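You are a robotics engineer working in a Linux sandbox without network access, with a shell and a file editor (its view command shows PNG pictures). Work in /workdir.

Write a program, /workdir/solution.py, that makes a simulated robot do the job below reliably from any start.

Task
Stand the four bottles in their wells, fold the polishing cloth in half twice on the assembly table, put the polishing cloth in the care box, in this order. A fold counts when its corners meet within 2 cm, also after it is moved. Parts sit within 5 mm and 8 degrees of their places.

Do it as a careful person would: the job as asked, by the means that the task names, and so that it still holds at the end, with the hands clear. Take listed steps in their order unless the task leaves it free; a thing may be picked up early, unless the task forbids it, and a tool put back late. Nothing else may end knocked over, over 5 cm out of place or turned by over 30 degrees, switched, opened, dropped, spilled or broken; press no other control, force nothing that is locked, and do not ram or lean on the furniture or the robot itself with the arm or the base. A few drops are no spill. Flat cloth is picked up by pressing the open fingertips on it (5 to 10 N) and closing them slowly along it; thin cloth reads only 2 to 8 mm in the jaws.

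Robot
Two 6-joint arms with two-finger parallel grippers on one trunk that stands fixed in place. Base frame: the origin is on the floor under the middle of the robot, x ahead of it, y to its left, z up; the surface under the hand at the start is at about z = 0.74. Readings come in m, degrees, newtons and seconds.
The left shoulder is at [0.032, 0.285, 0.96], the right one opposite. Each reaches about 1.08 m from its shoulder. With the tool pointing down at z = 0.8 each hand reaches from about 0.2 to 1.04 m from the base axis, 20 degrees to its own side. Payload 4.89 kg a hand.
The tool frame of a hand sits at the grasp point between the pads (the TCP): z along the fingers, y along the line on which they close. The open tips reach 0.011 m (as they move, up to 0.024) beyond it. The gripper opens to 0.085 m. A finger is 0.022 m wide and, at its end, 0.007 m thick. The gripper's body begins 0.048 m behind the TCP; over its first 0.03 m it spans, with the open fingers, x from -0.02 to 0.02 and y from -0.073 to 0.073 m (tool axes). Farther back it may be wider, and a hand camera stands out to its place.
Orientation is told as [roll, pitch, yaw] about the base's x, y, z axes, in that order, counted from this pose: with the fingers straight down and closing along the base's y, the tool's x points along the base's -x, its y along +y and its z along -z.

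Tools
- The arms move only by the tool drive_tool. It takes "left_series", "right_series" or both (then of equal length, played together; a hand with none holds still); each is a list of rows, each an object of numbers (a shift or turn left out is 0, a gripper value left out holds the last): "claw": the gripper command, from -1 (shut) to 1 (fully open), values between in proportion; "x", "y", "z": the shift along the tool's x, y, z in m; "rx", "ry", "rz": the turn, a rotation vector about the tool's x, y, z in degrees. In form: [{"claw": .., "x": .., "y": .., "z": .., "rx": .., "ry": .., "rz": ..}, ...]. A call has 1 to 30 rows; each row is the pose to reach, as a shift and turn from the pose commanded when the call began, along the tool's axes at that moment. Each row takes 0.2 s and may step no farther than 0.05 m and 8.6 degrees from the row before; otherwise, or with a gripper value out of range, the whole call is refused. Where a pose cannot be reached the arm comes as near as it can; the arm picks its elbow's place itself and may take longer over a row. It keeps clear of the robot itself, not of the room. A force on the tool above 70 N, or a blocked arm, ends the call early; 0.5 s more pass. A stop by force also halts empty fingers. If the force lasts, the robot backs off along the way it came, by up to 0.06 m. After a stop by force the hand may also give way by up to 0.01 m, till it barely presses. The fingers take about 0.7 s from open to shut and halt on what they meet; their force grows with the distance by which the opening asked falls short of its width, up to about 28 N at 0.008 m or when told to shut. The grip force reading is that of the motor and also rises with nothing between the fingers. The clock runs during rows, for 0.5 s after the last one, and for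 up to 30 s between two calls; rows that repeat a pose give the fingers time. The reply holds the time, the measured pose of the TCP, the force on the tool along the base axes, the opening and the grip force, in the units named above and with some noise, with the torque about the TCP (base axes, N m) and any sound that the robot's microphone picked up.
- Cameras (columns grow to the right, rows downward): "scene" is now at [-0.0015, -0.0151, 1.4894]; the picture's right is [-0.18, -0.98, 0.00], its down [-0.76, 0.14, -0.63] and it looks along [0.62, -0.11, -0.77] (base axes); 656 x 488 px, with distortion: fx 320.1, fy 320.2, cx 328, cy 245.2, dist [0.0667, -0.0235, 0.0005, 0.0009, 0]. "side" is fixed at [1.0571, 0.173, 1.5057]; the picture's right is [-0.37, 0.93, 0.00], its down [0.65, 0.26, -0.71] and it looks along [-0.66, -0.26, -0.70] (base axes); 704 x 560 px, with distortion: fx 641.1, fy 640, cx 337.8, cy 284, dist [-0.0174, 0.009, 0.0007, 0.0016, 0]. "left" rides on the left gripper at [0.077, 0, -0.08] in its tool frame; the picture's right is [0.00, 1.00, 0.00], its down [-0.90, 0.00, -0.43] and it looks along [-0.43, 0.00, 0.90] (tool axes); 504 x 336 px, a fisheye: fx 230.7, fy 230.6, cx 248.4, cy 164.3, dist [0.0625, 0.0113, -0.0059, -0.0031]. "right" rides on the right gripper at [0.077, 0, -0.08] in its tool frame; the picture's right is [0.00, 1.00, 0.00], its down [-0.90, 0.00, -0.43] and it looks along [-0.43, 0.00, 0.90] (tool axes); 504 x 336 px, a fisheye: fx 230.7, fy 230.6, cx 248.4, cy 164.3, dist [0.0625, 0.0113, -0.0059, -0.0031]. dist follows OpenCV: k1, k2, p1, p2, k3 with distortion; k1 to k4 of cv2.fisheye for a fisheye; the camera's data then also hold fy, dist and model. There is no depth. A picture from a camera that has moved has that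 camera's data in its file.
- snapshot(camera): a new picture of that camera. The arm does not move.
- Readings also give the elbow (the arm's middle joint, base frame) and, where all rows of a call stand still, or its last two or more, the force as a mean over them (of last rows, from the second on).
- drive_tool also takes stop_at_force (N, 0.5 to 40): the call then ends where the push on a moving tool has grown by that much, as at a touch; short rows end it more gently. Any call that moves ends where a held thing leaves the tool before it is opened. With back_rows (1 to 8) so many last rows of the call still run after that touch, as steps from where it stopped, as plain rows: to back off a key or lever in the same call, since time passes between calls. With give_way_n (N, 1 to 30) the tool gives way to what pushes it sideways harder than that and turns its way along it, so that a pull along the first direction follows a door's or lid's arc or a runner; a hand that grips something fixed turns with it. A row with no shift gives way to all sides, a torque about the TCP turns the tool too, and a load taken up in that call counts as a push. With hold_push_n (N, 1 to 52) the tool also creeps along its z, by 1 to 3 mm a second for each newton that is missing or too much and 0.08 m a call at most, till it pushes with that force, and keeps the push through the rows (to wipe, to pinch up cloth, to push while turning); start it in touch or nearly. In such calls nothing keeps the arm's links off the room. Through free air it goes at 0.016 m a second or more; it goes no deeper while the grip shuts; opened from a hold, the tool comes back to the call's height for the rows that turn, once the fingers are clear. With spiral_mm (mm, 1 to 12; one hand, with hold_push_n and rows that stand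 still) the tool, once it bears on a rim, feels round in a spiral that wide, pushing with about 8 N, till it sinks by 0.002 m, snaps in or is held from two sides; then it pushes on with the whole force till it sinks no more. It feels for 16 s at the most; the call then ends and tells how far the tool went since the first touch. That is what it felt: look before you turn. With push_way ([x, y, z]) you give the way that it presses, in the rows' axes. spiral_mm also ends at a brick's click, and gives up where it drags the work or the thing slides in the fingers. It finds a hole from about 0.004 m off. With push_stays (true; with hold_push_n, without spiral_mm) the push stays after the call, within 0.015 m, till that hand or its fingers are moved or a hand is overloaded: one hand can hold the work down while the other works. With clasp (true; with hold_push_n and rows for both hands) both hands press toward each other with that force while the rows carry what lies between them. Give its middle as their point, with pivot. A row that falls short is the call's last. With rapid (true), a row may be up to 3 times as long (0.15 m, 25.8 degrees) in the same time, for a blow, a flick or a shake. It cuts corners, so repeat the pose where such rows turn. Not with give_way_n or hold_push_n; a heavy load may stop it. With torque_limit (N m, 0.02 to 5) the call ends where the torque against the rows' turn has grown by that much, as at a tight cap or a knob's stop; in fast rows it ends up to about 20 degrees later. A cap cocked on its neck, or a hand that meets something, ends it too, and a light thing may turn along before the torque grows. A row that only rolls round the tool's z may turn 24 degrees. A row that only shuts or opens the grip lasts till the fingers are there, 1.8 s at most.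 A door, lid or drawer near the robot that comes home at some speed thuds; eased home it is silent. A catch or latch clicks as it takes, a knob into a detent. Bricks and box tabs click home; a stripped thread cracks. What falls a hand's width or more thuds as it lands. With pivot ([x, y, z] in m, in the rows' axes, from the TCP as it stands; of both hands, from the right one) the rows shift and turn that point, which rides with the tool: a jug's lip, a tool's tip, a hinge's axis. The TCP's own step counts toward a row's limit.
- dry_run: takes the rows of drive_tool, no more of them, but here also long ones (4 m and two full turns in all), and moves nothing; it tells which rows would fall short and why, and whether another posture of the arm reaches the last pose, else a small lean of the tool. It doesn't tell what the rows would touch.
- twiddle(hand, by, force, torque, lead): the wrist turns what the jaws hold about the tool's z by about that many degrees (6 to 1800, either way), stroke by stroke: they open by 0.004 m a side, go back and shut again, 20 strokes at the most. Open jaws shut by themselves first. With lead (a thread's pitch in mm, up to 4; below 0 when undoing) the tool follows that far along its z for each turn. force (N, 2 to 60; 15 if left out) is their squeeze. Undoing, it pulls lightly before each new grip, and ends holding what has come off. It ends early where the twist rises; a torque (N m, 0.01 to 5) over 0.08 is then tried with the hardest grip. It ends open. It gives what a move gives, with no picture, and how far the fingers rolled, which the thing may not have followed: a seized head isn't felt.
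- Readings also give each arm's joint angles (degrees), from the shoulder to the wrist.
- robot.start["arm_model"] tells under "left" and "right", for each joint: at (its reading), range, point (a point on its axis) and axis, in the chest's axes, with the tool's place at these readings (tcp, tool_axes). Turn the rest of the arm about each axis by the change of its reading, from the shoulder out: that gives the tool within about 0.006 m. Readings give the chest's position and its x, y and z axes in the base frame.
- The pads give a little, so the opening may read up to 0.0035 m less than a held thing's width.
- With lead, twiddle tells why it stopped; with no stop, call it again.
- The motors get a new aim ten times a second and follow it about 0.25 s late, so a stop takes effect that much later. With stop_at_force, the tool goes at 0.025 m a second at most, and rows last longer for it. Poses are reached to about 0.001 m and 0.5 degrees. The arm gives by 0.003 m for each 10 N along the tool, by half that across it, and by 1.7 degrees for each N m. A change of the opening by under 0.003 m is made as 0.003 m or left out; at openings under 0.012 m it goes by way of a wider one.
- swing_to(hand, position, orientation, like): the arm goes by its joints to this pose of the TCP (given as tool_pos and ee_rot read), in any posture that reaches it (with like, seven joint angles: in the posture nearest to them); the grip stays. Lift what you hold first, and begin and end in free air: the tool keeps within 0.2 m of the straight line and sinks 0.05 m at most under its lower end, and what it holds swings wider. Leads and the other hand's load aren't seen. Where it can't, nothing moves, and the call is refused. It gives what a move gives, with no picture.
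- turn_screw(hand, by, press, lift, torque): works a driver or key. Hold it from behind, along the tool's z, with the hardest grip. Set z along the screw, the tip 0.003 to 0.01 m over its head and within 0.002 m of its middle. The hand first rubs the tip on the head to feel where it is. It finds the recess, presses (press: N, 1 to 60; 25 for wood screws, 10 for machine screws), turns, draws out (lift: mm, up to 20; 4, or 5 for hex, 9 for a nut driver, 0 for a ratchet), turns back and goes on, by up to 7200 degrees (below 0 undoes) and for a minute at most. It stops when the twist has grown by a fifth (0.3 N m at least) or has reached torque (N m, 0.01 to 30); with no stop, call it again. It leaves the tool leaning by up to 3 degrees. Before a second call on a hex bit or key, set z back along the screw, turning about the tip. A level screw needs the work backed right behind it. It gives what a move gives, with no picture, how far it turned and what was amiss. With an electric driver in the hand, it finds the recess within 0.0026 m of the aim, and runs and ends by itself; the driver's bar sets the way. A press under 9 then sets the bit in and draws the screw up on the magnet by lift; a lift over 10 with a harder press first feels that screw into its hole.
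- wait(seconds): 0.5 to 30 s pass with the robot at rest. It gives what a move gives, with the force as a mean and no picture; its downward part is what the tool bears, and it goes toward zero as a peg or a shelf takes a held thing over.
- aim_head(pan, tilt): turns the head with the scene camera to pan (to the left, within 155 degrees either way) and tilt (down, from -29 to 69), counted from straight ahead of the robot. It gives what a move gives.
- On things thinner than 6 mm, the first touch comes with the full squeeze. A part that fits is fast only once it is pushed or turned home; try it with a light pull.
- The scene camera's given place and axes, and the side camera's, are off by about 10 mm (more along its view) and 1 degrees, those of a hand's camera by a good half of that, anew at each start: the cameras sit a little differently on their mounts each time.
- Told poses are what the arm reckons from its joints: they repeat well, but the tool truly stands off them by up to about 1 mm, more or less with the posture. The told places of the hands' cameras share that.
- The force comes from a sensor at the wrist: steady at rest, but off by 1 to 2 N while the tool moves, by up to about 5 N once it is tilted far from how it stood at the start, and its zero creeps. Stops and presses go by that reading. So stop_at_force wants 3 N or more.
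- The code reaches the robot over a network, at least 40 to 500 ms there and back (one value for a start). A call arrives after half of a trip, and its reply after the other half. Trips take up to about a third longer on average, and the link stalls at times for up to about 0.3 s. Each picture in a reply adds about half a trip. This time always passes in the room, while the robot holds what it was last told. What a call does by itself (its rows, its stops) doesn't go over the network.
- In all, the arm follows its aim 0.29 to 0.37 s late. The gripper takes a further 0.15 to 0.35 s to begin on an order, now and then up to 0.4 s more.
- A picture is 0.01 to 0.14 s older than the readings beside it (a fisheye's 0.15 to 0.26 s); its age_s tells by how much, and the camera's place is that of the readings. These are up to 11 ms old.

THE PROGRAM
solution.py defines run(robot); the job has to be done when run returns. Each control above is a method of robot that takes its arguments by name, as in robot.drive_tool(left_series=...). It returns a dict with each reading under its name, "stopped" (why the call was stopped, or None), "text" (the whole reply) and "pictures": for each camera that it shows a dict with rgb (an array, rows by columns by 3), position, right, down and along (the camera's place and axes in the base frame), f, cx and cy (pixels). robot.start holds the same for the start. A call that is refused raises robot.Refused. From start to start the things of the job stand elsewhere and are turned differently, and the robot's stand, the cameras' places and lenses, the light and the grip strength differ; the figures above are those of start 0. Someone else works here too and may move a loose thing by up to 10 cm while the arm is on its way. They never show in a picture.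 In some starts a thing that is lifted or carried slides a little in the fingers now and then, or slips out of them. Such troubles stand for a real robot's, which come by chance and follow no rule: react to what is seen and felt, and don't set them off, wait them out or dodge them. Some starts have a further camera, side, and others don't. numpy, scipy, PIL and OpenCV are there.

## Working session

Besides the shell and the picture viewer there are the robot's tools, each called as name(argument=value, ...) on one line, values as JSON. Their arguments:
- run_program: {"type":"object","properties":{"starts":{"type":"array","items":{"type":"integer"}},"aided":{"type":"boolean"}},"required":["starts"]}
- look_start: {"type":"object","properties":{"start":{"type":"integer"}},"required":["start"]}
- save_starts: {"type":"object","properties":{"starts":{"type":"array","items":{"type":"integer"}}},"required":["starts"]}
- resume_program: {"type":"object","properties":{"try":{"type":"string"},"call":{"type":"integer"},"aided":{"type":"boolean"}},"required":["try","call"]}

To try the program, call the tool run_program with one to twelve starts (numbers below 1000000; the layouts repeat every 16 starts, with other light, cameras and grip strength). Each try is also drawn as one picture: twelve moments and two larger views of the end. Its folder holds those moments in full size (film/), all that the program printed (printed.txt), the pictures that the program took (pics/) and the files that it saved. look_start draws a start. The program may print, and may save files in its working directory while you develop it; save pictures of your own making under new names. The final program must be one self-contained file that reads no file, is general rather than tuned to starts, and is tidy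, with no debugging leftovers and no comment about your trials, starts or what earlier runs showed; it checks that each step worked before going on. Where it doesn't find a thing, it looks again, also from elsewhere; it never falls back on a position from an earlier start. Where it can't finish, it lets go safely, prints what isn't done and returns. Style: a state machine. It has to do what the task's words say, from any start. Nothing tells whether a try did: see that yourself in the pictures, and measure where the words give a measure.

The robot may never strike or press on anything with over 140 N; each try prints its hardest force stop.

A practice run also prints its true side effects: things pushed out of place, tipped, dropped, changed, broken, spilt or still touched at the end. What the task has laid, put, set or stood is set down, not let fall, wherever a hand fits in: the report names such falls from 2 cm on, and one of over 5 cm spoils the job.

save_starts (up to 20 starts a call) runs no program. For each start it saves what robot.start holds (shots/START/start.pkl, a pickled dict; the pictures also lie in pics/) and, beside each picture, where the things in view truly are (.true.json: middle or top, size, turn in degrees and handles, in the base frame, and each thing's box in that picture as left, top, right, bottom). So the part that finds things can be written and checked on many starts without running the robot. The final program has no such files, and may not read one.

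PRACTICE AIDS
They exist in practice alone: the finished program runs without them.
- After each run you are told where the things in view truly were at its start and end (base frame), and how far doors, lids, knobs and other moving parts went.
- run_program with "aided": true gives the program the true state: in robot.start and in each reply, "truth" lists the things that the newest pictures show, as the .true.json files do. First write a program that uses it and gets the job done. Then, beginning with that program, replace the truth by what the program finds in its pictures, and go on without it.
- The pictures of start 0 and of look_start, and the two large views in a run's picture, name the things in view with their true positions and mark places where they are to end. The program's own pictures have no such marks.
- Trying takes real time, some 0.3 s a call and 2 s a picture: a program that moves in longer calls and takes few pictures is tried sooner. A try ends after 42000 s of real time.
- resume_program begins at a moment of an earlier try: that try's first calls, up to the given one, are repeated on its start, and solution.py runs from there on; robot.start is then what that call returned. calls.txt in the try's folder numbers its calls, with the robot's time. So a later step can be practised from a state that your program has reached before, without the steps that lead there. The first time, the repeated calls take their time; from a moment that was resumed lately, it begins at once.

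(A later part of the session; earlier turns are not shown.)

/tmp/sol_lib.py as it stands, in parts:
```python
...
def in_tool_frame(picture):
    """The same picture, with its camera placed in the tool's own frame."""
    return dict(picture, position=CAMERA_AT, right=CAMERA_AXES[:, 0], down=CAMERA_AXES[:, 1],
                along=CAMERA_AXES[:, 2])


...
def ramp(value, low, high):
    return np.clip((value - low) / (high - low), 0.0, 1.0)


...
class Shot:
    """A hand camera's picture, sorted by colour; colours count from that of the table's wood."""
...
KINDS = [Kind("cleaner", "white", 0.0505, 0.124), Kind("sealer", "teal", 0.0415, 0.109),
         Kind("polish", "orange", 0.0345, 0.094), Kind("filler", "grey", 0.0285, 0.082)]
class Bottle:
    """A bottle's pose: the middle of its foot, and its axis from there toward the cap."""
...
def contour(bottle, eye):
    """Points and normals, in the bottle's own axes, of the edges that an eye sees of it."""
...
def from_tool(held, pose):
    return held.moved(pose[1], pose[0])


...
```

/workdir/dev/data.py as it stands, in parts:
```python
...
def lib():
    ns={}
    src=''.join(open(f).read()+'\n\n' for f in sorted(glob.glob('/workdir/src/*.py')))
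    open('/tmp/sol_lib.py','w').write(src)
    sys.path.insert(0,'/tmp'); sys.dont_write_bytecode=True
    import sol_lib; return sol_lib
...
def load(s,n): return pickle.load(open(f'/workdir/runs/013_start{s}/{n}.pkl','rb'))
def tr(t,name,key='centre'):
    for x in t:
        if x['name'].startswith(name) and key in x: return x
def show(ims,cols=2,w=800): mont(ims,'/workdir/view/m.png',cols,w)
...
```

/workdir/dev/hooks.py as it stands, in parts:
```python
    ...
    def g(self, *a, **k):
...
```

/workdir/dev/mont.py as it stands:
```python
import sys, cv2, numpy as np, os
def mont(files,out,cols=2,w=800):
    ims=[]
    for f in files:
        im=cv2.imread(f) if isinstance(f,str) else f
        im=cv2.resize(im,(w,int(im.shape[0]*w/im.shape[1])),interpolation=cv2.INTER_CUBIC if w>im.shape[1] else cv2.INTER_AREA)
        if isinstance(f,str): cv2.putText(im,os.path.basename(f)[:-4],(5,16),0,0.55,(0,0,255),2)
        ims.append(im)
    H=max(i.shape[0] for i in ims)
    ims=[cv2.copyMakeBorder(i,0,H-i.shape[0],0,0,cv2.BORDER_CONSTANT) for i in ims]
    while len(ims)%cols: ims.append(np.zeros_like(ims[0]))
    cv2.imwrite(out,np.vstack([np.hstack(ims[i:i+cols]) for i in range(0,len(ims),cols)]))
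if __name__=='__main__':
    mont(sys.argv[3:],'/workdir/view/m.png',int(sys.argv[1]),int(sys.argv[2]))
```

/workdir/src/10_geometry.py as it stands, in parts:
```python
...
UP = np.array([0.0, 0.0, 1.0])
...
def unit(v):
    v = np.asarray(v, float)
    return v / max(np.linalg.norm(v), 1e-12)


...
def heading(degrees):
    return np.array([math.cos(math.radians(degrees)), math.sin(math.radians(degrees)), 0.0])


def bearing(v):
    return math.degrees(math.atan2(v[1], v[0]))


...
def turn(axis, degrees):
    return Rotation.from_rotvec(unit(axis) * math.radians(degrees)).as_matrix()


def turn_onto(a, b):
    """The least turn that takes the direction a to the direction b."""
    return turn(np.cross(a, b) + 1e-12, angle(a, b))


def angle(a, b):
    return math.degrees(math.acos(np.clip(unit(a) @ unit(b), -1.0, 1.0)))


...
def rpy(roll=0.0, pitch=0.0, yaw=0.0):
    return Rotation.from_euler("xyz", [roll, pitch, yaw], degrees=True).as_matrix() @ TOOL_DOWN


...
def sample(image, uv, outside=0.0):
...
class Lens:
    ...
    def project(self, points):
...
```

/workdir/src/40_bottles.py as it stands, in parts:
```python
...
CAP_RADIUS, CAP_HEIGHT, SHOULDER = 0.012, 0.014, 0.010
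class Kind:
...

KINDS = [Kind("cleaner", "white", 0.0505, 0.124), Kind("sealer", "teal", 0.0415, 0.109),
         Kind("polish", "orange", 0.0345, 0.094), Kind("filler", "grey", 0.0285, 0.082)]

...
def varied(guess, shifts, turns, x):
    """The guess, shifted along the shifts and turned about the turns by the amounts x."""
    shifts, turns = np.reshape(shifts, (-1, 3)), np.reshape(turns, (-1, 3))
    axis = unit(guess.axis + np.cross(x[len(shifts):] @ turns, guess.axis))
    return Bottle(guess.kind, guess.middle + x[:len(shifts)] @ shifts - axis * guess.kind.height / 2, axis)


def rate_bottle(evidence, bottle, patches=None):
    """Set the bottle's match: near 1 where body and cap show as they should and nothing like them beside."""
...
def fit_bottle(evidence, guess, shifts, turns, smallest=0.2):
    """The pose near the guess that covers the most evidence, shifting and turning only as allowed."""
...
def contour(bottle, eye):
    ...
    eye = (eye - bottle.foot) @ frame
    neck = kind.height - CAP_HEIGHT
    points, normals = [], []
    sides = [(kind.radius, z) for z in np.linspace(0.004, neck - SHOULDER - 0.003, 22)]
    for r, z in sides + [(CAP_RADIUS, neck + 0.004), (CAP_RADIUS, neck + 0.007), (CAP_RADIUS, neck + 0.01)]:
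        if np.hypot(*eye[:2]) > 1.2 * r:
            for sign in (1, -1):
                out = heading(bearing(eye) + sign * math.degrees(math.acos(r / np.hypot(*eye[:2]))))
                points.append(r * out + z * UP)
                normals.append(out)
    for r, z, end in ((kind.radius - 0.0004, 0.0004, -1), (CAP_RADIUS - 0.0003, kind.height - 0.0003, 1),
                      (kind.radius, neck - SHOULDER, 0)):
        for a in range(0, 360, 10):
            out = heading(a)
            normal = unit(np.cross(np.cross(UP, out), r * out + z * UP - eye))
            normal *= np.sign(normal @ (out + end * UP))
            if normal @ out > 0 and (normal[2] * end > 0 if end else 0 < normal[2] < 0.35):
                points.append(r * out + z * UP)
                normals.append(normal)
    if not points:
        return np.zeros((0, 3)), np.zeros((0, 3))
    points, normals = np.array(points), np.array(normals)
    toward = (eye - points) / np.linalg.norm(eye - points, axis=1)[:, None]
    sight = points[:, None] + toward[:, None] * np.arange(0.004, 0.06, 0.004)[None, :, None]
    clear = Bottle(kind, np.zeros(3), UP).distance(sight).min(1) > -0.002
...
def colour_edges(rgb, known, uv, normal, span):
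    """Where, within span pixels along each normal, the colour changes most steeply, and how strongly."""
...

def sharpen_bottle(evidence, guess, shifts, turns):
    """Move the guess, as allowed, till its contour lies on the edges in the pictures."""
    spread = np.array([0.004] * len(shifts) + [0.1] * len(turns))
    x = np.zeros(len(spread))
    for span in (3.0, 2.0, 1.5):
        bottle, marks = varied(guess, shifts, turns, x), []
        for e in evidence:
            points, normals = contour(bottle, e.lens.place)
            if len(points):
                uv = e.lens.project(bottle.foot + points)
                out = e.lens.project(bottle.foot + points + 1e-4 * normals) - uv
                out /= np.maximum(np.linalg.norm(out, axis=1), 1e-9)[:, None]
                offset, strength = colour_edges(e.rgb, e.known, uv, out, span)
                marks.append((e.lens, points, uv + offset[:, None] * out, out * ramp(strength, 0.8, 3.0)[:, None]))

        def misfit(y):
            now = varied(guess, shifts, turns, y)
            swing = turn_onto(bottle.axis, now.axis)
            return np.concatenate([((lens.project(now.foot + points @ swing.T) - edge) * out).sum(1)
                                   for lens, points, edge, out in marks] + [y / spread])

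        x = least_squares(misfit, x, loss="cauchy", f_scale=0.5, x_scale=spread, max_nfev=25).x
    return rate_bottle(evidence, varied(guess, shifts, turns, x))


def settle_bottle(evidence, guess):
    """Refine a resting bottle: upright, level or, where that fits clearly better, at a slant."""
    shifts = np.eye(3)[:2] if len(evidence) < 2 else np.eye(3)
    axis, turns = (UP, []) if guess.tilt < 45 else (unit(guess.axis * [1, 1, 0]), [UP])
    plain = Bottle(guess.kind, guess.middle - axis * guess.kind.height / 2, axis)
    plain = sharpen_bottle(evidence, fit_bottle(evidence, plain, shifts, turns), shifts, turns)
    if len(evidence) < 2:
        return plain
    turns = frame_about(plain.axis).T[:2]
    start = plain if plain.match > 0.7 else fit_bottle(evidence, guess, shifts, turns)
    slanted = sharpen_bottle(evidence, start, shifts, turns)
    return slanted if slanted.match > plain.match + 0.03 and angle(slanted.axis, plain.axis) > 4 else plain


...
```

```bash
cd /workdir; python3 - <<'E'
import sys; sys.path.insert(0,'/workdir/dev')
from data import *
import json
for s in range(16):
    T={}
    for f in glob.glob(f'shots/{s}/pics/*.true.json'):
        J=json.load(open(f)); J=J if isinstance(J,list) else J.get('things',J)
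        for x in J: T[x['name']+('_top' if 'top' in x else '')]=x
    c=np.array(T['assembly table_top']['top'])
    print(s,c[:2],*['%s%s y%d t%d'%(n[:3],(np.array(T[n+' bottle']['centre'])-c).round(3).tolist(),T[n+' bottle']['yaw'],T[n+' bottle']['tilt']) for n in('cleaner','sealer','polish','filler') if n+' bottle' in T])
E
```

```text
0 [ 0.76 -0.14] cle[-0.073, 0.013, 0.074] y-17 t0 sea[-0.206, -0.033, 0.066] y78 t0 pol[-0.147, -0.031, 0.059] y-77 t0 fil[-0.289, -0.039, 0.053] y16 t0
1 [ 0.81 -0.29] cle[-0.097, -0.033, 0.074] y178 t0 sea[-0.286, 0.125, 0.021] y179 t90 pol[-0.193, 0.033, 0.059] y-32 t0 fil[-0.073, 0.082, 0.014] y178 t90
2 [ 0.86 -0.09] cle[-0.059, 0.015, 0.074] y165 t0 sea[-0.328, -0.038, 0.066] y107 t0 pol[-0.251, 0.032, 0.059] y-115 t0 fil[-0.339, 0.029, 0.053] y83 t0
3 [ 0.86 -0.19] cle[0.07, -0.002, 0.025] y-91 t90 sea[-0.336, -0.036, 0.066] y-12 t0 pol[-0.17, 0.014, 0.059] y175 t0 fil[-0.315, 0.084, 0.014] y-176 t90
4 [ 0.76 -0.09] cle[0.063, 0.029, 0.025] y-88 t90 sea[-0.151, 0.125, 0.021] y179 t90 pol[-0.309, 0.104, 0.017] y-3 t90 fil[-0.256, 0.082, 0.014] y0 t90
5 [ 0.66 -0.29] cle[-0.082, -0.023, 0.074] y144 t0 sea[-0.226, 0.032, 0.066] y2 t0 pol[-0.288, 0.009, 0.059] y-151 t0 fil[-0.216, -0.034, 0.053] y63 t0
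6 [ 0.76 -0.24] cle[-0.097, -0.029, 0.074] y14 t0 sea[-0.38, 0.12, 0.021] y11 t90 pol[-0.178, -0.035, 0.059] y-95 t0 fil[-0.227, 0.034, 0.053] y47 t0
7 [ 0.71 -0.24] cle[-0.049, 0.015, 0.074] y-149 t0 sea[-0.259, 0.124, 0.021] y-1 t90 pol[-0.121, 0.014, 0.059] y-54 t0 fil[-0.278, 0.006, 0.053] y35 t0
8 [ 0.76 -0.24] cle[-0.067, 0.025, 0.074] y-55 t0 sea[-0.236, 0.019, 0.066] y-132 t0 pol[-0.147, -0.033, 0.059] y-37 t0 fil[-0.322, 0.027, 0.053] y-34 t0
9 [ 0.71 -0.19] cle[-0.068, -0.01, 0.074] y-90 t0 sea[-0.223, -0.033, 0.066] y-108 t0 pol[-0.14, -0.018, 0.059] y-80 t0 fil[-0.327, 0.081, 0.014] y0 t90
10 [ 0.76 -0.24] cle[0.069, 0.04, 0.025] y-88 t90 sea[-0.27, -0.028, 0.066] y-116 t0 pol[-0.199, 0.113, 0.017] y-1 t90 fil[-0.326, 0.081, 0.014] y180 t90
11 [ 0.71 -0.09] cle[-0.143, 0.142, 0.025] y178 t90 sea[-0.034, -0.017, 0.066] y94 t0 pol[-0.309, 0.099, 0.017] y0 t90 fil[-0.147, -0.047, 0.053] y61 t0
12 [ 0.71 -0.24] cle[-0.31, -0.024, 0.074] y177 t0 sea[-0.301, 0.116, 0.021] y-167 t90 pol[-0.125, 0.009, 0.059] y86 t0 fil[-0.332, 0.083, 0.014] y15 t90
13 [ 0.66 -0.29] cle[0.001, 0.129, 0.025] y-3 t90 sea[-0.26, -0.006, 0.066] y2 t0 pol[-0.168, -0.012, 0.059] y136 t0 fil[-0.347, -0.032, 0.053] y-9 t0
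14 [ 0.71 -0.09] cle[-0.087, 0.007, 0.074] y169 t0 sea[-0.284, -0.023, 0.066] y90 t0 pol[-0.156, 0.108, 0.017] y-179 t90 fil[-0.223, 0.086, 0.014] y-179 t90
15 [ 0.76 -0.19] cle[-0.058, -0.006, 0.074] y83 t0 sea[-0.167, 0.121, 0.021] y-179 t90 pol[-0.241, 0.106, 0.017] y180 t90 fil[-0.296, 0.013, 0.053] y-70 t0
```

run_program(starts=[0,1], aided=true)

```text
start 0: the program ran to its end; ended at 329 s after 205 calls; force stops 0; side effects: care filler is still touched; picture: runs/014_start0/film.png
truly, at the start (base frame, m): sealer bottle middle [0.554, -0.173, 0.806], turned 78.0 degrees; cleaner bottle middle [0.687, -0.127, 0.814], turned -17.0 degrees; polish bottle middle [0.613, -0.171, 0.799], turned -77.0 degrees; filler bottle middle [0.471, -0.179, 0.793], turned 16.0 degrees; polishing cloth middle [0.538, 0.115, 0.765], its own corners [[0.608, 0.18, 0.744], [0.549, 0.093, 0.742], [0.456, 0.205, 0.744], [0.628, 0.05, 0.751]], 20% lying open; assembly table top [0.76, -0.14, 0.74], turned -90.0 degrees; care box top [0.534, -0.335, 0.756], turned -90.0 degrees; care box middle [0.57, -0.335, 0.774], turned -90.0 degrees; care kit board middle [0.57, -0.28, 0.746], turned -90.0 degrees
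truly, at the end (base frame, m): sealer bottle middle [0.691, -0.239, 0.81], turned 118.0 degrees; cleaner bottle middle [0.692, -0.298, 0.818], turned -7.0 degrees; polish bottle middle [0.693, -0.356, 0.803], turned -66.0 degrees; filler bottle middle [0.694, -0.404, 0.797], turned 168.0 degrees; polishing cloth middle [0.538, 0.115, 0.765], its own corners [[0.608, 0.18, 0.744], [0.549, 0.093, 0.742], [0.456, 0.205, 0.744], [0.628, 0.05, 0.751]], 20% lying open; assembly table top [0.76, -0.14, 0.74], turned -90.0 degrees; care box top [0.54, -0.321, 0.756], turned -89.0 degrees; care box middle [0.576, -0.321, 0.774], turned -89.0 degrees; care kit board middle [0.57, -0.28, 0.746], turned -90.0 degrees; purple t-shirt middle [0.737, -0.708, 0.784], its own corners (two of the hem, then the upper outer ends) [[0.745, -0.802, 0.743], [0.719, -0.698, 0.742], [0.866, -0.789, 0.752], [0.678, -0.777, 0.741]], the middle of its top edge [0.769, -0.598, 0.745], 12% lying open; yellow tile middle [0.475, -0.31, 0.444], turned -178.0 degrees
eal, t 263.0, pic 34] set_bottle_down filler
[ 1093 real, t 265.1, pic 34] check_hold filler
    held [0.0011 0.     0.0509] [-0.0523  0.     -0.9986] m0.78 planned [-0.     0.     0.058] w 0.0283 (array([0.4178, 0.6374, 6.5742]), 0, 7.4)
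     play right {'stop_at_force': 3} [ 0.7004 -0.502   0.7991] F [ 0.2  0.5 -0.1] w 0.0283 stopped in row 4 (right hand): the force on the tool changed 
[ 1121 real, t 271.6, pic 35] choose_bottle filler
    filler slant 0 merit 0.041 w 0.051 [ 0.7   -0.5    0.798] [ 0.  0. 45.]
[ 1121 real, t 271.6, pic 35] take_bottle filler
     play right {'stop_at_force': 5} [ 0.6994 -0.496   0.7979] F [ 0.   0.4 -0.3] w 0.0503  
[ 1163 real, t 282.2, pic 36] check_hold filler
    held [0.001  0.     0.0532] [ 0.0848  0.     -0.9964] m0.87 planned [0.    0.    0.058] w 0.0283 (array([-3.517 , -3.9583,  4.2864]), 0, 5.1)
[ 1166 real, t 282.2, pic 37] insert_bottle filler
[ 1185 real, t 286.0, pic 37] check_hold filler
    held [0.0012 0.     0.0535] [ 0.0698  0.     -0.9976] m0.94 planned [0.    0.    0.058] w 0.0283 (array([-0.5682, -4.6995,  5.0172]), 5, 0.7)
     play right {'stop_at_force': 5} [ 0.6914 -0.4082  0.8418] F [-0.1  0.2 -0.7] w 0.0283 stopped in row 3 (right hand): the force on the tool changed 
     play right {'hold_push_n': 9, 'spiral_mm': 5} [ 0.6931 -0.4041  0.8137] F [-5.4  0.6  7.1] w 0.0283 the right hand fell short 1, -0.45, 1.3171]
right joints allow a turn about the tool's z of: [270.0, -80.0]
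the right tool went since the first touch: [0.0016, 0.0058, -0.0008]
chest position: [-0.0002, 0.0002, 0.9598]
chest axes: [[1.0, 0.0, 0.0003], [0.0, 1.0, -0.0001], [-0.0003, 0.0001, 1.0]]
head pan, tilt: [-10.2, 50.7]
     play right {'stop_at_force': 5} [ 0.6936 -0.4042  0.8138] F [-2.2  0.6 -0.2] w 0.0283 stopped in row 2 (right hand): the force on the tool changed 
     play right {'stop_at_force': 5} [ 0.694  -0.4044  0.8138] F [-0.5  0.5 -0.2] w 0.0283 stopped in row 2 (right hand): the force on the tool changed 
     play right {'stop_at_force': 5} [ 0.694  -0.4044  0.8138] F [-0.3  0.7  0.1] w 0.0283 stopped in row 2 (right hand): the force on the tool changed 
     play right {'stop_at_force': 5} [ 0.694  -0.4044  0.8137] F [-0.5  0.8  0.5] w 0.0283 stopped in row 2 (right hand): the force on the tool changed 
     play right {'stop_at_force': 5} [ 0.6939 -0.4044  0.8137] F [0.1 0.5 0.2] w 0.0283 stopped in row 2 (right hand): the force on the tool changed 
trouble: the filler bottle does not go into its well

start 1: the program ran to its end; ended at 109 s after 68 calls; force stops 0; side effects: care filler is still touched; picture: runs/014_start1/film.png
truly, at the start (base frame, m): sealer bottle middle [0.524, -0.165, 0.761], turned 179.0 degrees; cleaner bottle middle [0.713, -0.323, 0.814], turned 178.0 degrees; polish bottle middle [0.617, -0.257, 0.799], turned -32.0 degrees; filler bottle middle [0.737, -0.208, 0.754], turned 178.0 degrees; polishing cloth middle [0.565, -0.058, 0.765], its own corners [[0.62, 0.021, 0.744], [0.581, -0.077, 0.742], [0.466, 0.012, 0.744], [0.667, -0.101, 0.751]], 21% lying open; assembly table top [0.81, -0.29, 0.74], turned -90.0 degrees; care box top [0.584, -0.485, 0.756], turned -90.0 degrees; care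 box middle [0.62, -0.485, 0.774], turned -90.0 degrees; care kit board middle [0.62, -0.43, 0.746], turned -90.0 degrees
truly, at the end (base frame, m): sealer bottle middle [0.524, -0.165, 0.761], turned 179.0 degrees; cleaner bottle middle [0.737, -0.463, 0.818], turned -162.0 degrees; polish bottle middle [0.736, -0.522, 0.803], turned -33.0 degrees; filler bottle middle [0.751, -0.149, 0.806], turned 58.0 degrees; polishing cloth middle [0.565, -0.058, 0.765], its own corners [[0.62, 0.021, 0.744], [0.581, -0.077, 0.742], [0.466, 0.012, 0.744], [0.667, -0.101, 0.751]], 21% lying open; assembly table top [0.81, -0.29, 0.74], turned -90.0 degrees; care box top [0.584, -0.485, 0.756], turned -90.0 degrees; care kit board middle [0.62, -0.43, 0.746], turned -90.0 degrees; care box middle [0.62, -0.485, 0.774], turned -90.0 degrees; setting grid middle [0.63, -0.19, 0.436], turned -90.0 degrees; tile kit board middle [0.63, -0.19, 0.429], turned -90.0 degrees
  [ 0.7374 -0.4636  0.7558] m0.92
[  162 real, t  42.9, pic 10] choose_bottle cleaner
    polish slant 0 merit 0.041 w 0.057 [ 0.6186 -0.2581  0.8096] [ 0.  0. 60.]
[  164 real, t  42.9, pic 10] take_bottle polish
     play right {'stop_at_force': 5} [ 0.6173 -0.2582  0.8097] F [-0.3  0.3  0.6] w 0.0562  
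[  210 real, t  56.4, pic 11] check_hold polish
    held [-0.0018  0.      0.0601] [-0.012   0.     -0.9999] m0.87 planned [0.    0.    0.058] w 0.0331 (array([ 1.4484,  0.8431, -2.0381]), 0, 0.8)
[  212 real, t  56.4, pic 12] insert_bottle polish
[  233 real, t  60.2, pic 12] check_hold polish
    held [-0.0019  0.      0.0604] [-0.0122  0.     -0.9999] m0.86 planned [0.    0.    0.058] w 0.0331 (array([ 1.3368,  0.6538, -2.1018]), 0, 0.4)
     play right {'stop_at_force': 5} [ 0.7361 -0.5242  0.8141] F [-0.4  0.3  0.1] w 0.0331 stopped in row 8 (right hand): the force on the tool changed 
[  275 real, t  69.4, pic 14] check_well polish
     [ 0.7371 -0.5216  0.7682] m0.64
[  279 real, t  70.5, pic 15] survey polish
   box [ 0.738  -0.4862  0.    ] -0.045880070095846895 
   cleaner [ 0.7383 -0.4631  0.8187] t0 m0.85 
   sealer [ 0.5258 -0.1659  0.7586] t90 m0.84 
   polish [ 0.7376 -0.5207  0.8091] t0 m0.64 
   filler [ 0.7391 -0.2089  0.7543] t90 m0.85
[  313 real, t  78.6, pic 18] choose_bottle polish
    filler slant 50 merit 0.041 w 0.051 [ 0.7396 -0.197   0.7685] [ 0. 40. 88.]
[  315 real, t  78.6, pic 18] take_bottle filler
     play right {'stop_at_force': 5} [ 0.7404 -0.1974  0.7692] F [0.4 2.2 0.4] w 0.0505  
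[  359 real, t  95.2, pic 19] check_hold filler
    held [0.0306 0.     0.046 ] [-0.7553  0.     -0.6554] m0.68 planned [0.0314 0.     0.0448] w 0.0289 (array([ 0.7998, -1.3327,  0.3273]), 90, 88.9)
[  361 real, t  95.2, pic 20] set_bottle_down filler
[  383 real, t 100.5, pic 20] check_hold filler
trouble: the filler bottle is not seen in the fingers
[  386 real, t 100.5, pic 21] recover filler
[  391 real, t 101.8, pic 21] set_bottle_down filler
[  396 real, t 103.1, pic 21] check_hold filler
trouble: the filler bottle is not seen in the fingers
[  398 real, t 103.1, pic 22] recover filler
[  404 real, t 104.4, pic 22] set_bottle_down filler
[  411 real, t 105.6, pic 22] check_hold filler
trouble: the filler bottle is not seen in the fingers
[  414 real, t 105.6, pic 23] recover filler
[  419 real, t 106.9, pic 23] set_bottle_down filler
[  425 real, t 108.2, pic 23] check_hold filler
trouble: the filler bottle is not seen in the fingers
```

```bash
cd /workdir; cut -c1-200 runs/014_start0/printed.txt | head -70; head -24 runs/014_start1/printed.txt | cut -c1-200
```

```text
[    0 real, t   0.0, pic 0] calibrate 
[   25 real, t   6.8, pic 2] survey 
   box [ 0.6861 -0.3355  0.    ] 0.0011240518700802282 
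   cleaner [ 0.6868 -0.1272  0.8137] t0 m0.63 
   sealer [ 0.5538 -0.1732  0.8057] t0 m0.64 
   polish [ 0.6127 -0.1714  0.7985] t0 m0.69 
   filler [ 0.4713 -0.1795  0.792 ] t0 m0.70
[   56 real, t  14.1, pic 5] choose_bottle 
    cleaner slant 0 merit 0.041 w 0.073 [ 0.6868 -0.1272  0.8377] [ 0.  0. 75.]
[   57 real, t  14.1, pic 5] take_bottle cleaner
     play right {'stop_at_force': 5} [ 0.6871 -0.1274  0.8377] F [-0.1  0.2  0.3] w 0.0732  
[  125 real, t  33.8, pic 6] check_hold cleaner
    held [-0.0008  0.      0.0869] [-0.0084  0.     -1.    ] m0.73 planned [0.    0.    0.086] w 0.0492 (array([ 0.0731,  0.5428, -0.9486]), 0, 0.8)
[  127 real, t  33.8, pic 7] insert_bottle cleaner
[  138 real, t  36.4, pic 7] check_hold cleaner
    held [-0.0008  0.      0.087 ] [-0.0049  0.     -1.    ] m0.84 planned [0.    0.    0.086] w 0.0492 (array([ 0.51  ,  0.232 , -1.5509]), 1, 0.0)
     play right {'stop_at_force': 5} [ 0.6863 -0.3143  0.8416] F [ 0.1  0.2 -2. ] w 0.0492 stopped in row 9 (right hand): the force on the tool changed 
[  176 real, t  45.6, pic 9] check_well cleaner
     [ 0.6864 -0.313   0.7548] m0.92
[  181 real, t  46.8, pic 10] choose_bottle cleaner
    sealer slant 0 merit 0.040 w 0.064 [ 0.5538 -0.1732  0.8222] [ 0.  0. 45.]
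[  182 real, t  46.8, pic 10] take_bottle sealer
     play right {'stop_at_force': 5} [ 0.5538 -0.1738  0.8222] F [ 0.   0.  -0.3] w 0.0633  
[  231 real, t  59.4, pic 11] check_hold sealer
    held [-0.0016  0.      0.0715] [-0.0016  0.     -1.    ] m0.75 planned [0.    0.    0.071] w 0.0405 (array([ 0.4618,  0.1239, -0.6713]), 0, 0.4)
[  234 real, t  59.4, pic 12] insert_bottle sealer
[  252 real, t  63.1, pic 12] check_hold sealer
    held [-0.0032  0.      0.0756] [ 0.0144  0.     -0.9999] m0.86 planned [0.    0.    0.071] w 0.0405 (array([ 0.273 ,  1.7712, -5.6922]), 0, 0.8)
     play right {'stop_at_force': 5} [ 0.6862 -0.2552  0.8522] F [ 0.   0.1 -1.6] w 0.0405 stopped in row 6 (right hand): the force on the tool changed 
     play right {'stop_at_force': 5} [ 0.6857 -0.2549  0.8276] F [-0.2  0.3 -1.2] w 0.0405  
[  299 real, t  75.7, pic 14] check_well sealer
     [ 0.6864 -0.2534  0.7528] m0.86
[  304 real, t  76.8, pic 15] choose_bottle sealer
    polish slant 0 merit 0.041 w 0.057 [ 0.6127 -0.1714  0.8095] [ 0.  0. 75.]
[  304 real, t  76.8, pic 15] take_bottle polish
     play right {'stop_at_force': 5} [ 0.613  -0.1712  0.8105] F [ 0.2  0.4 -0.1] w 0.0564  
[  338 real, t  88.7, pic 16] check_hold polish
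    held [-0.0025  0.      0.0631] [ 0.0188  0.     -0.9998] m0.85 planned [0.    0.    0.058] w 0.0333 (array([-0.0406,  1.4266, -5.6921]), 0, 1.1)
[  340 real, t  88.7, pic 17] insert_bottle polish
[  352 real, t  92.4, pic 17] check_hold polish
    held [-0.0006  0.      0.0592] [-0.0107  0.     -0.9999] m0.86 planned [0.    0.    0.058] w 0.0333 (array([ 0.6616,  1.2295, -0.8889]), 1, 1.5)
     play right {'stop_at_force': 5} [ 0.6864 -0.3726  0.8137] F [0.  0.4 0.3] w 0.0333 stopped in row 8 (right hand): the force on the tool changed 
[  400 real, t 102.2, pic 19] check_well polish
     [ 0.6866 -0.3716  0.7567] m0.58
[  405 real, t 103.4, pic 20] choose_bottle polish
    filler slant 0 merit 0.041 w 0.051 [ 0.4713 -0.1795  0.809 ] [ 0.  0. 75.]
[  405 real, t 103.4, pic 20] take_bottle filler
     play right {'stop_at_force': 5} [ 0.4708 -0.1787  0.8105] F [-0.2  0.1 -0.1] w 0.0503  
[  446 real, t 114.6, pic 21] check_hold filler
    held [0.0013 0.     0.0569] [ 0.0288  0.     -0.9996] m0.86 planned [0.    0.    0.058] w 0.0283 (array([-0.5648, -2.1735,  1.2375]), 0, 1.8)
[  448 real, t 114.6, pic 22] insert_bottle filler
[  462 real, t 118.7, pic 22] check_hold filler
    held [0.0022 0.     0.0557] [ 0.045  0.    -0.999] m0.93 planned [0.    0.    0.058] w 0.0283 (array([ 0.7912, -3.1474,  3.0035]), 2, 1.1)
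     play right {'stop_at_force': 5} [ 0.6851 -0.4178  0.8149] F [ 0.  -0.2  0.3] w 0.0283 stopped in row 8 (right hand): the force on the tool changed 
     play right {'stop_at_force': 5} [ 0.6852 -0.4177  0.8149] F [-0.2  0.1  0.7] w 0.0283 stopped in row 2 (right hand): the force on the tool changed 
     play right {'stop_at_force': 5} [ 0.6852 -0.4177  0.8149] F [0.  0.3 0.2] w 0.0283 stopped in row 2 (right hand): the force on the tool changed 
     play right {'stop_at_force': 5} [ 0.6852 -0.4177  0.8149] F [-0.4 -0.1  0.3] w 0.0283 stopped in row 2 (right hand): the force on the tool changed 
     play right {'stop_at_force': 5} [ 0.6853 -0.4175  0.8149] F [-0.2  0.2  0. ] w 0.0283 stopped in row 2 (right hand): the force on the tool changed 
     play right {'stop_at_force': 5} [ 0.6853 -0.4176  0.8149] F [-0.1  0.2  0.6] w 0.0283 stopped in row 2 (right hand): the force on the tool changed 
trouble: the filler bottle does not go into its well
[  594 real, t 144.2, pic 24] recover filler
[  598 real, t 145.3, pic 24] set_bottle_down filler
[  608 real, t 147.4, pic 24] check_hold filler
    held [0.0031 0.     0.0537] [-0.0478  0.     -0.9989] m0.85 planned [0.    0.    0.058] w 0.0283 (array([ 0.2102, -0.417 ,  4.9883]), 2, 5.3)
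     play right {'stop_at_force': 3} [ 0.6998 -0.4988  0.7989] F [-0.3  0.6  0.8] w 0.0283 stopped in row 4 (right hand): the force on the tool changed 
[  628 real, t 154.1, pic 25] choose_bottle filler
    filler slant 0 merit 0.041 w 0.051 [ 0.7   -0.5    0.798] [ 0. -0. 45.]
[  628 real, t 154.1, pic 25] take_bottle filler
     play right {'stop_at_force': 5} [ 0.6986 -0.497   0.798 ] F [-0.2  0.5 -0.2] w 0.0503  
[  656 real, t 165.5, pic 26] check_hold filler
[    0 real, t   0.0, pic 0] calibrate 
[   25 real, t   6.7, pic 2] survey 
   box [ 0.7377 -0.486   0.    ] 0.02819741365416384 
   cleaner [ 0.7143 -0.3236  0.8143] t0 m0.77 
   sealer [ 0.526  -0.1657  0.7588] t90 m0.84 
   polish [ 0.6186 -0.2581  0.7986] t0 m0.62 
   filler [ 0.7384 -0.2099  0.7557] t90 m0.87
[   54 real, t  13.0, pic 5] choose_bottle 
    cleaner slant 0 merit 0.041 w 0.073 [ 0.7143 -0.3236  0.8383] [ 0.  0. 60.]
[   56 real, t  13.0, pic 5] take_bottle cleaner
     play right {'stop_at_force': 5} [ 0.7138 -0.324   0.8384] F [-0.4  0.3  0.2] w 0.0733  
[  102 real, t  30.4, pic 6] check_hold cleaner
    held [-0.0008  0.      0.0886] [-0.0106  0.     -0.9999] m0.81 planned [0.    0.    0.086] w 0.0479 (array([ 0.7975, -0.0042, -1.6849]), 0, 0.6)
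[  104 real, t  30.4, pic 7] insert_bottle cleaner
[  116 real, t  32.9, pic 7] check_hold cleaner
    held [-0.0007  0.      0.0886] [-0.0112  0.     -0.9999] m0.86 planned [0.    0.    0.086] w 0.0479 (array([ 0.2578,  0.4089, -1.9882]), 1, 0.1)
     play right {'stop_at_force': 5} [ 0.7376 -0.4648  0.8433] F [ 0.2  0.2 -1.9] w 0.0479 stopped in row 8 (right hand): the force on the tool changed 
[  158 real, t  41.8, pic 9] check_well cleaner
     [ 0.7374 -0.4636  0.7558] m0.92
[  162 real, t  42.9, pic 10] choose_bottle cleaner
    polish slant 0 merit 0.041 w 0.057 [ 0.6186 -0.2581  0.8096] [ 0.  0. 60.]
[  164 real, t  42.9, pic 10] take_bottle polish
     play right {'stop_at_force': 5} [ 0.6173 -0.2582  0.8097] F [-0.3  0.3  0.6] w 0.0562  
[  210 real, t  56.4, pic 11] check_hold polish
```

```bash
cd /workdir; sed -n 1,22p runs/014_start0/calls.txt | cut -c1-170; cat >> dev/data.py <<'E'
def rload(run,n):
    f=glob.glob(f'/workdir/runs/{run}/p{n:03d}_*.pkl')[0]; return (f.split('_')[-1][:-4],)+pickle.load(open(f,'rb'))
def rshot(S,run,n,tool=False):
    h,p,t,l,F,T=rload(run,n); return S.Shot(S.in_tool_frame(p) if tool else p,F[h],T[h],l[h+'_gripper_width']),t,l
def overlay(S,sh,bottles=(),k=3,mask=True):
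    im=sh.rgb.astype(np.uint8)[...,::-1].copy()
    if mask: im[sh.known<0.5,0]=np.minimum(im[sh.known<0.5,0].astype(int)+50,255)
    im=cv2.resize(im,None,fx=k,fy=k,interpolation=cv2.INTER_CUBIC)
    for b in bottles:
        P,N=S.contour(b,sh.lens.place)
        for u in (sh.lens.project(b.foot+P)+0.5)*k-0.5: cv2.circle(im,tuple(int(round(v)) for v in u),2,(0,0,255),-1)
    return im
E
python3 - <<'E'
import sys; sys.path.insert(0,'/workdir/dev')
from data import *
S=lib(); ims=[]
for run,n,k,foot,ax in (('014_start0',13,1,[-0.0032,0,0.0756],[0.0144,0,-1]),('014_start0',17,2,[-0.0025,0,0.0631],[0.0188,0,-1]),('014_start0',23,3,[0.0022,0,0.0557],[0.045,0,-1]),('014_start0',25,3,[0.0031,0,0.0537],[-0.0478,0,-1]),('014_start1',20,3,[0.0306,0,0.046],[-0.7553,0,-0.6554]),('014_start1',21,3,[0.0306,0,0.046],[-0.7553,0,-0.6554])):
    sh,t,l=rshot(S,run,n,True); ims.append(overlay(S,sh,[S.Bottle(S.KINDS[k],foot,ax)])[300:,400:1150])
show(ims,3,620)
E
```

```text
1 2.0 s drive_tool
2 2.3 s snapshot
3 2.5 s snapshot
4 6.8 s drive_tool
5 9.1 s drive_tool
6 9.3 s snapshot
7 11.6 s drive_tool
8 11.9 s snapshot
9 14.1 s drive_tool
10 14.2 s snapshot
11 24.7 s drive_tool
12 24.9 s snapshot
13 26.1 s drive_tool
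14 29.9 s drive_tool
15 32.2 s drive_tool
16 33.8 s drive_tool
17 33.9 s snapshot
18 36.4 s drive_tool
19 36.5 s snapshot
20 36.9 s snapshot
21 38.9 s drive_tool
22 40.1 s drive_tool
```

View /workdir/view/m.png

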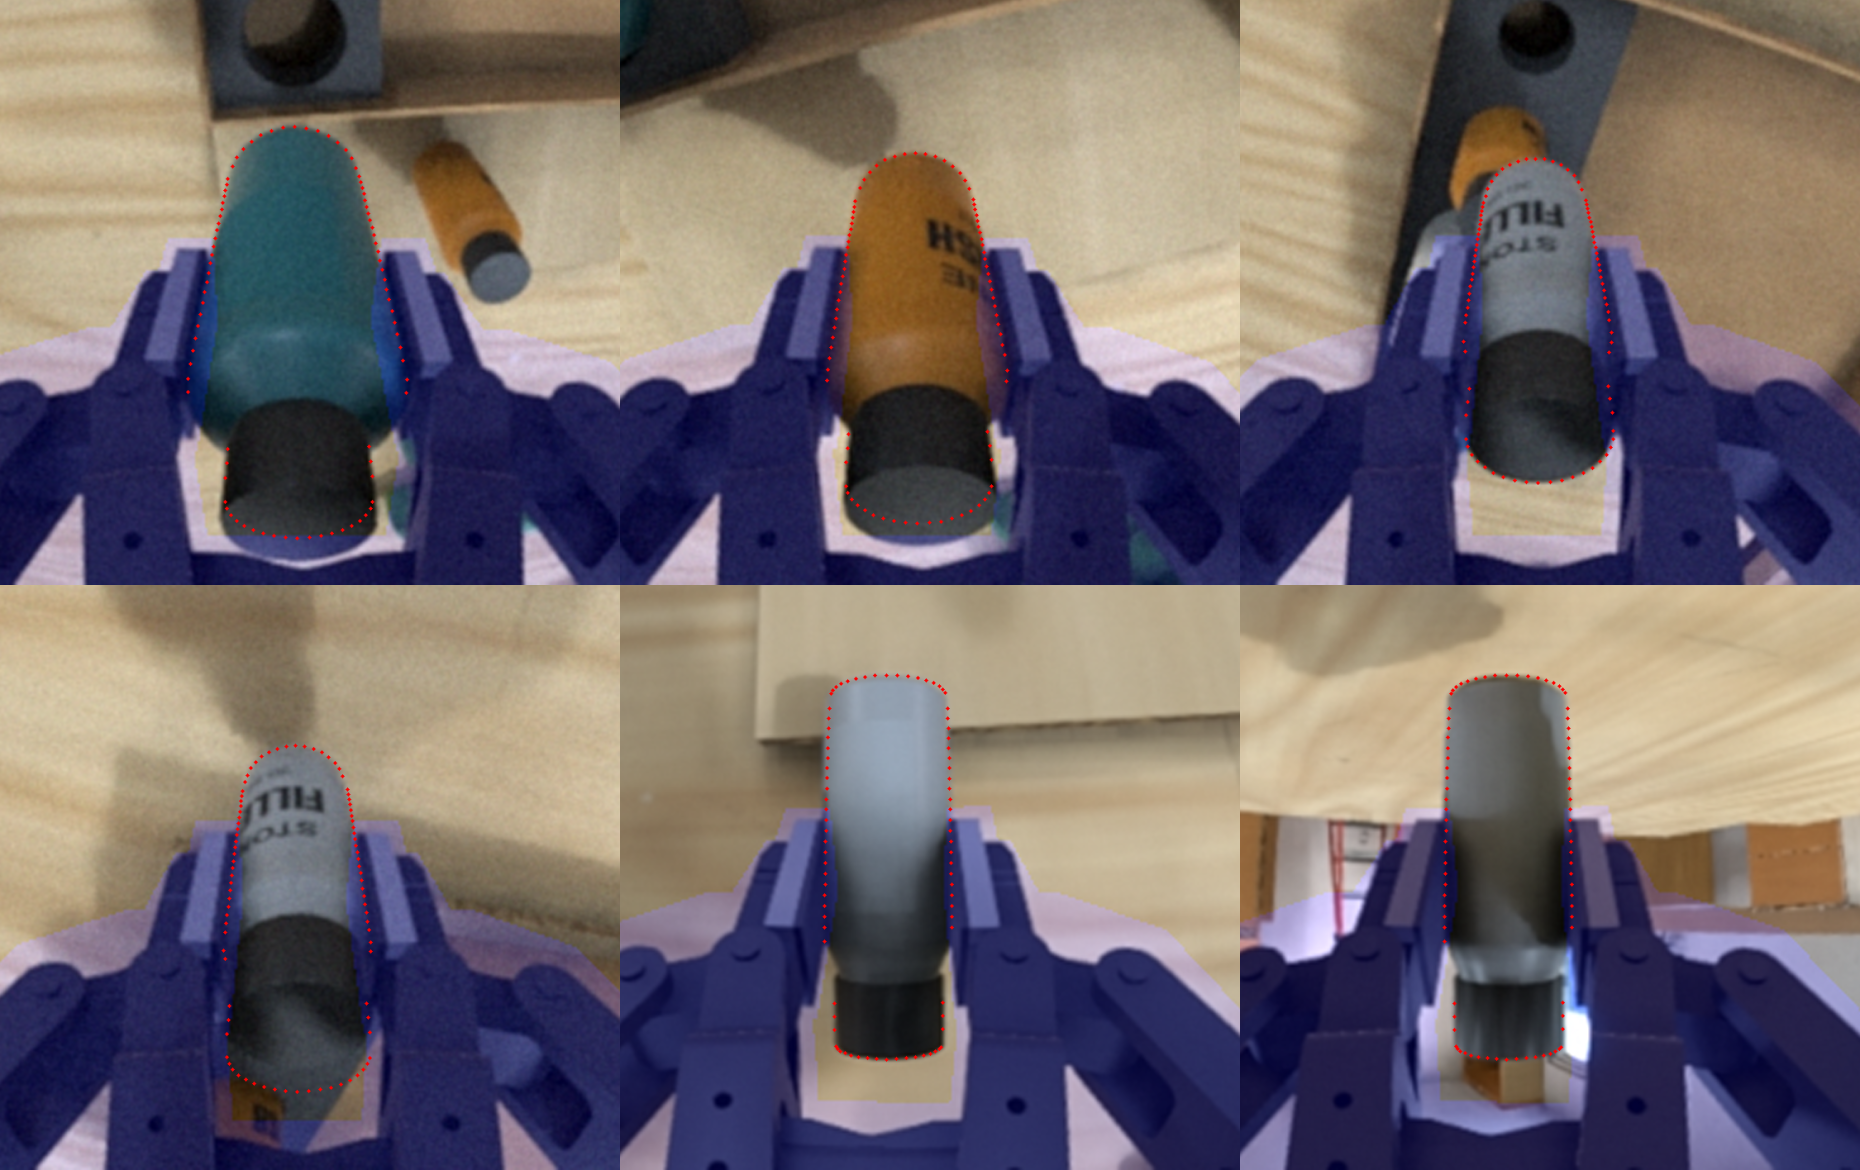

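```bash
cd /workdir; python3 - <<'E'
p='src/40_bottles.py'; s=open(p).read()
s=s.replace('''KINDS = [Kind("cleaner", "white", 0.0505, 0.124), Kind("sealer", "teal", 0.0415, 0.109),
         Kind("polish", "orange", 0.0345, 0.094), Kind("filler", "grey", 0.0285, 0.082)]''','''KINDS = [Kind("cleaner", "white", 0.0502, 0.124), Kind("sealer", "teal", 0.0412, 0.109),
         Kind("polish", "orange", 0.0342, 0.094), Kind("filler", "grey", 0.0282, 0.082)]''')
s=s.replace('''                points.append(r * out + z * UP)
                normals.append(normal)
    if not points:''','''                points.append(r * out + z * UP)
                normals.append(normal)
    for a in range(-50, 51, 10):
        out = heading(bearing(eye) + a)
        if eye[2] > neck - 0.01 and np.hypot(*eye[:2]) > 0.04:
            normal = unit(np.cross(np.cross(UP, out), CAP_RADIUS * out + neck * UP - eye))
            points.append(CAP_RADIUS * out + neck * UP)
            normals.append(-normal * np.sign(normal[2]))
    if not points:''')
a=s.index('def sharpen_bottle'); b=s.index('def settle_bottle')
s=s[:a]+'''def edge_marks(view, bottle, span):
    """The bottle's contour points, the edges found near them, the weighted normals there, and which are seen."""
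    points, normals = contour(bottle, view.lens.place)
    if not len(points):
        return points, np.zeros((0, 2)), np.zeros((0, 2)), np.zeros(0, bool)
    uv = view.lens.project(bottle.foot + points)
    out = view.lens.project(bottle.foot + points + 1e-4 * normals) - uv
    out /= np.maximum(np.linalg.norm(out, axis=1), 1e-9)[:, None]
    offset, strength = colour_edges(view.rgb, view.known, uv, out, span)
    rim = (np.abs(normals @ bottle.axis) > 0.3) & (sample(ndimage.minimum_filter(view.known, 9), uv) > 0.9)
    return points, uv + offset[:, None] * out, out * ramp(strength, 0.8, 3.0)[:, None], rim


def sharpen_bottle(views, guess, shifts, turns, spread=(0.004, 0.1)):
    """Move the guess, as allowed, till its contour lies on the edges in the pictures."""
    spread = np.array([spread[0]] * len(shifts) + [spread[1]] * len(turns))
    x = np.zeros(len(spread))
    for span in (3.0, 2.0, 1.5):
        bottle = varied(guess, shifts, turns, x)
        marks = [edge_marks(view, bottle, span) for view in views]

        def misfit(y):
            now = varied(guess, shifts, turns, y)
            swing = turn_onto(bottle.axis, now.axis)
            return np.concatenate([((view.lens.project(now.foot + points @ swing.T) - edge) * out).sum(1)
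                                   for view, (points, edge, out, _) in zip(views, marks)] + [y / spread])

        x = least_squares(misfit, x, loss="cauchy", f_scale=0.5, x_scale=spread, max_nfev=25).x
    return varied(guess, shifts, turns, x)


def rim_support(view, bottle):
    """The share of the bottle's seen rims that lie on edges, at the end where it is the lower."""
    points, edge, out, rim = edge_marks(view, bottle, 2.0)
    near = np.linalg.norm(view.lens.project(bottle.foot + points) - edge, axis=1) < 1.3
    on_edge, upper = near * np.linalg.norm(out, axis=1), points @ bottle.axis > bottle.kind.height / 2
    return min([on_edge[rim & end].mean() for end in (upper, ~upper) if (rim & end).sum() > 2], default=0.0)


def find_held(view, guess):
    """A held bottle's pose in the tool frame: near the guess or, if it has slid, wherever its rims show."""
    shifts, turns = np.eye(3)[[0, 2]], np.eye(3)[[1]]
    held = sharpen_bottle([view], guess, shifts, turns, (0.0003, 0.003))
    held.match = rim_support(view, held)
    if held.match > 0.7:
        return held
    points, normals = contour(guess, view.lens.place)
    rim = np.abs(normals @ guess.axis) > 0.3
    weight = np.where(rim, 1.0, 0.4)
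    soft = cv2.GaussianBlur(view.rgb, (0, 0), 1.0)
    tries = []
    for degrees in range(-40, 41, 2):
        swing = turn(turns[0], degrees)
        slides = np.array([swing @ (a * guess.axis + b * np.cross(turns[0], guess.axis))
                           for a in np.arange(-0.035, 0.0151, 0.001) for b in np.arange(-0.01, 0.0101, 0.002)])
        moved = (guess.foot + points) @ swing.T + slides[:, None]
        inner, outer = (view.lens.project(moved + side * normals @ swing.T) for side in (-0.0008, 0.0008))
        step = np.linalg.norm(sample(soft, outer) - sample(soft, inner), axis=2)
        seen = np.minimum(sample(view.known, outer), sample(view.known, inner))
        value = (seen * ramp(step, 4, 20) + 0.3 * (1 - seen)) @ weight / weight.sum()
        value -= 0.002 * abs(degrees) + 2 * np.linalg.norm(slides, axis=1)
        tries.append((value.max(), guess.moved(swing, slides[value.argmax()])))
    for _, bottle in sorted(tries, key=lambda t: -t[0])[:3]:
        bottle = sharpen_bottle([view], bottle, shifts, turns, (0.001, 0.01))
        bottle.match = rim_support(view, bottle)
        if bottle.match > max(0.6, held.match + 0.15):
            held = bottle
    return held


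'''+s[b:]
s=s.replace('''    plain = sharpen_bottle(evidence, fit_bottle(evidence, plain, shifts, turns), shifts, turns)
''','''    plain = rate_bottle(evidence, sharpen_bottle(evidence, fit_bottle(evidence, plain, shifts, turns), shifts, turns))
''')
s=s.replace("slanted = sharpen_bottle(evidence, start, shifts, turns)","slanted = rate_bottle(evidence, sharpen_bottle(evidence, start, shifts, turns))")
open(p,'w').write(s)
E
cat > dev/t_held.py <<'E'
import sys,time; sys.path.insert(0,'/workdir/dev')
from data import *
S=lib()
for run,ns,k in (('014_start0',(7,8),0),('014_start0',(12,13),1),('014_start0',(17,18),2),('014_start0',(22,23),3),('014_start1',(7,8),0),('014_start1',(12,13),2),('014_start1',(20,21,22),3)):
    K=S.KINDS[k]; g=S.Bottle(K,[0,0,max(K.height-0.038,0.058)],[0,0,-1]) if ns[0]!=20 else S.Bottle(K,[0.0314,0,0.0448],[-0.766,0,-0.643])
    for n in ns:
        sh,t,l=rshot(S,run,n,True); o=[]; t0=time.time()
        for gg in (g,g.moved(np.eye(3),g.axis*0.008),g.moved(S.turn([0,1,0],12),g.axis*0.003)):
            b=S.find_held(sh,gg); o.append('%s %.1f m%.2f'%(((b.foot-g.foot)[[0,2]]*1000).round(1),S.angle(b.axis,g.axis),b.match))
        tt=tr(t,K.name); W=S.from_tool(S.find_held(sh,g),(np.array(l['right_tool_pos']),S.rpy(*l['right_ee_rot'])))
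        print(run,n,K.name,' | '.join(o),((W.middle-tt['centre'])*1000).round(1),'%.1fs'%(time.time()-t0))
E
python3 dev/t_held.py
```

```text
014_start0 7 cleaner [-1.   2.9] 0.1 m0.73 | [-0.7  0.3] 1.3 m0.92 | [-0.7  0.4] 1.3 m0.92 [-0.   0.2 -2.9] 3.6s
014_start0 8 cleaner [-0.9  1.4] 0.8 m0.92 | [-0.9  1.2] 1.0 m0.92 | [-0.9  1.2] 0.9 m0.92 [ 0.4 -0.8 -2. ] 3.6s
014_start0 12 sealer [-1.5  0.4] 1.6 m0.87 | [-2.   1.8] 1.0 m0.83 | [-1.9  1.2] 1.3 m0.87 [-0.7 -1.1 -0.6] 3.6s
014_start0 13 sealer [-2.5  3.7] 0.1 m0.70 | [-2.1  2.2] 0.8 m0.81 | [-2.   1.8] 1.0 m0.89 [ 0.3  1.8 -4.8] 3.2s
014_start0 17 polish [-0.  -0.6] 2.2 m1.00 | [-0.1 -0.2] 2.0 m1.00 | [-0.6  0.9] 1.5 m0.92 [-0.9 -1.8 -0. ] 6.2s
014_start0 18 polish [-1.9  4.5] 0.0 m0.63 | [-1.9  4.5] 0.0 m0.63 | [12.1 -4.3] 12.0 m0.05 [ 0.7  2.  -4.2] 6.6s
014_start0 22 filler [ 1.9 -2.1] 2.5 m1.00 | [ 1.9 -2.1] 2.5 m1.00 | [ 1.9 -2.1] 2.5 m1.00 [-0.9 -3.3  2.2] 7.2s
014_start0 23 filler [ 2.3 -2.2] 2.3 m1.00 | [ 2.3 -2.2] 2.3 m1.00 | [ 2.3 -2.2] 2.3 m1.00 [ 0.8 -3.1  2.9] 7.0s
014_start1 7 cleaner [-0.8  3. ] 0.4 m0.81 | [-0.8  3. ] 0.5 m0.81 | [-0.8  3. ] 0.5 m0.81 [ 0.3 -0.9 -2.1] 2.9s
014_start1 8 cleaner [-0.8  3.8] 0.0 m0.76 | [-0.9  3.3] 0.3 m0.81 | [-0.8  3.4] 0.2 m0.81 [ 0.1 -0.2 -3.2] 2.5s
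014_start1 12 polish [-1.2  0.6] 1.6 m1.00 | [-1.4  0.9] 1.5 m1.00 | [-1.9  2.5] 0.8 m0.92 [ 0.2 -1.2 -0.5] 2.9s
014_start1 13 polish [-1.3  0.6] 1.6 m1.00 | [ 2.4 -7.9] 0.0 m0.00 | [-1.8  2.4] 0.8 m0.92 [ 0.1 -1.5 -0.3] 2.4s
014_start1 20 filler [-0.2  0.4] 0.0 m0.95 | [-0.4  0.6] 0.1 m0.95 | [-0.5  0.7] 0.4 m0.95 [ 0.8 -1.3  0.7] 2.8s
014_start1 21 filler [-0.2  0. ] 0.0 m0.99 | [-0.3  0.2] 0.1 m0.99 | [-0.7  0.7] 0.9 m0.99 [ 0.3 -1.2  0.6] 2.3s
014_start1 22 filler [-0.2  0.1] 0.0 m0.98 | [-0.3  0.2] 0.1 m0.98 | [-0.7  0.7] 0.8 m0.98 [ 0.1 -1.   1. ] 2.2s
```

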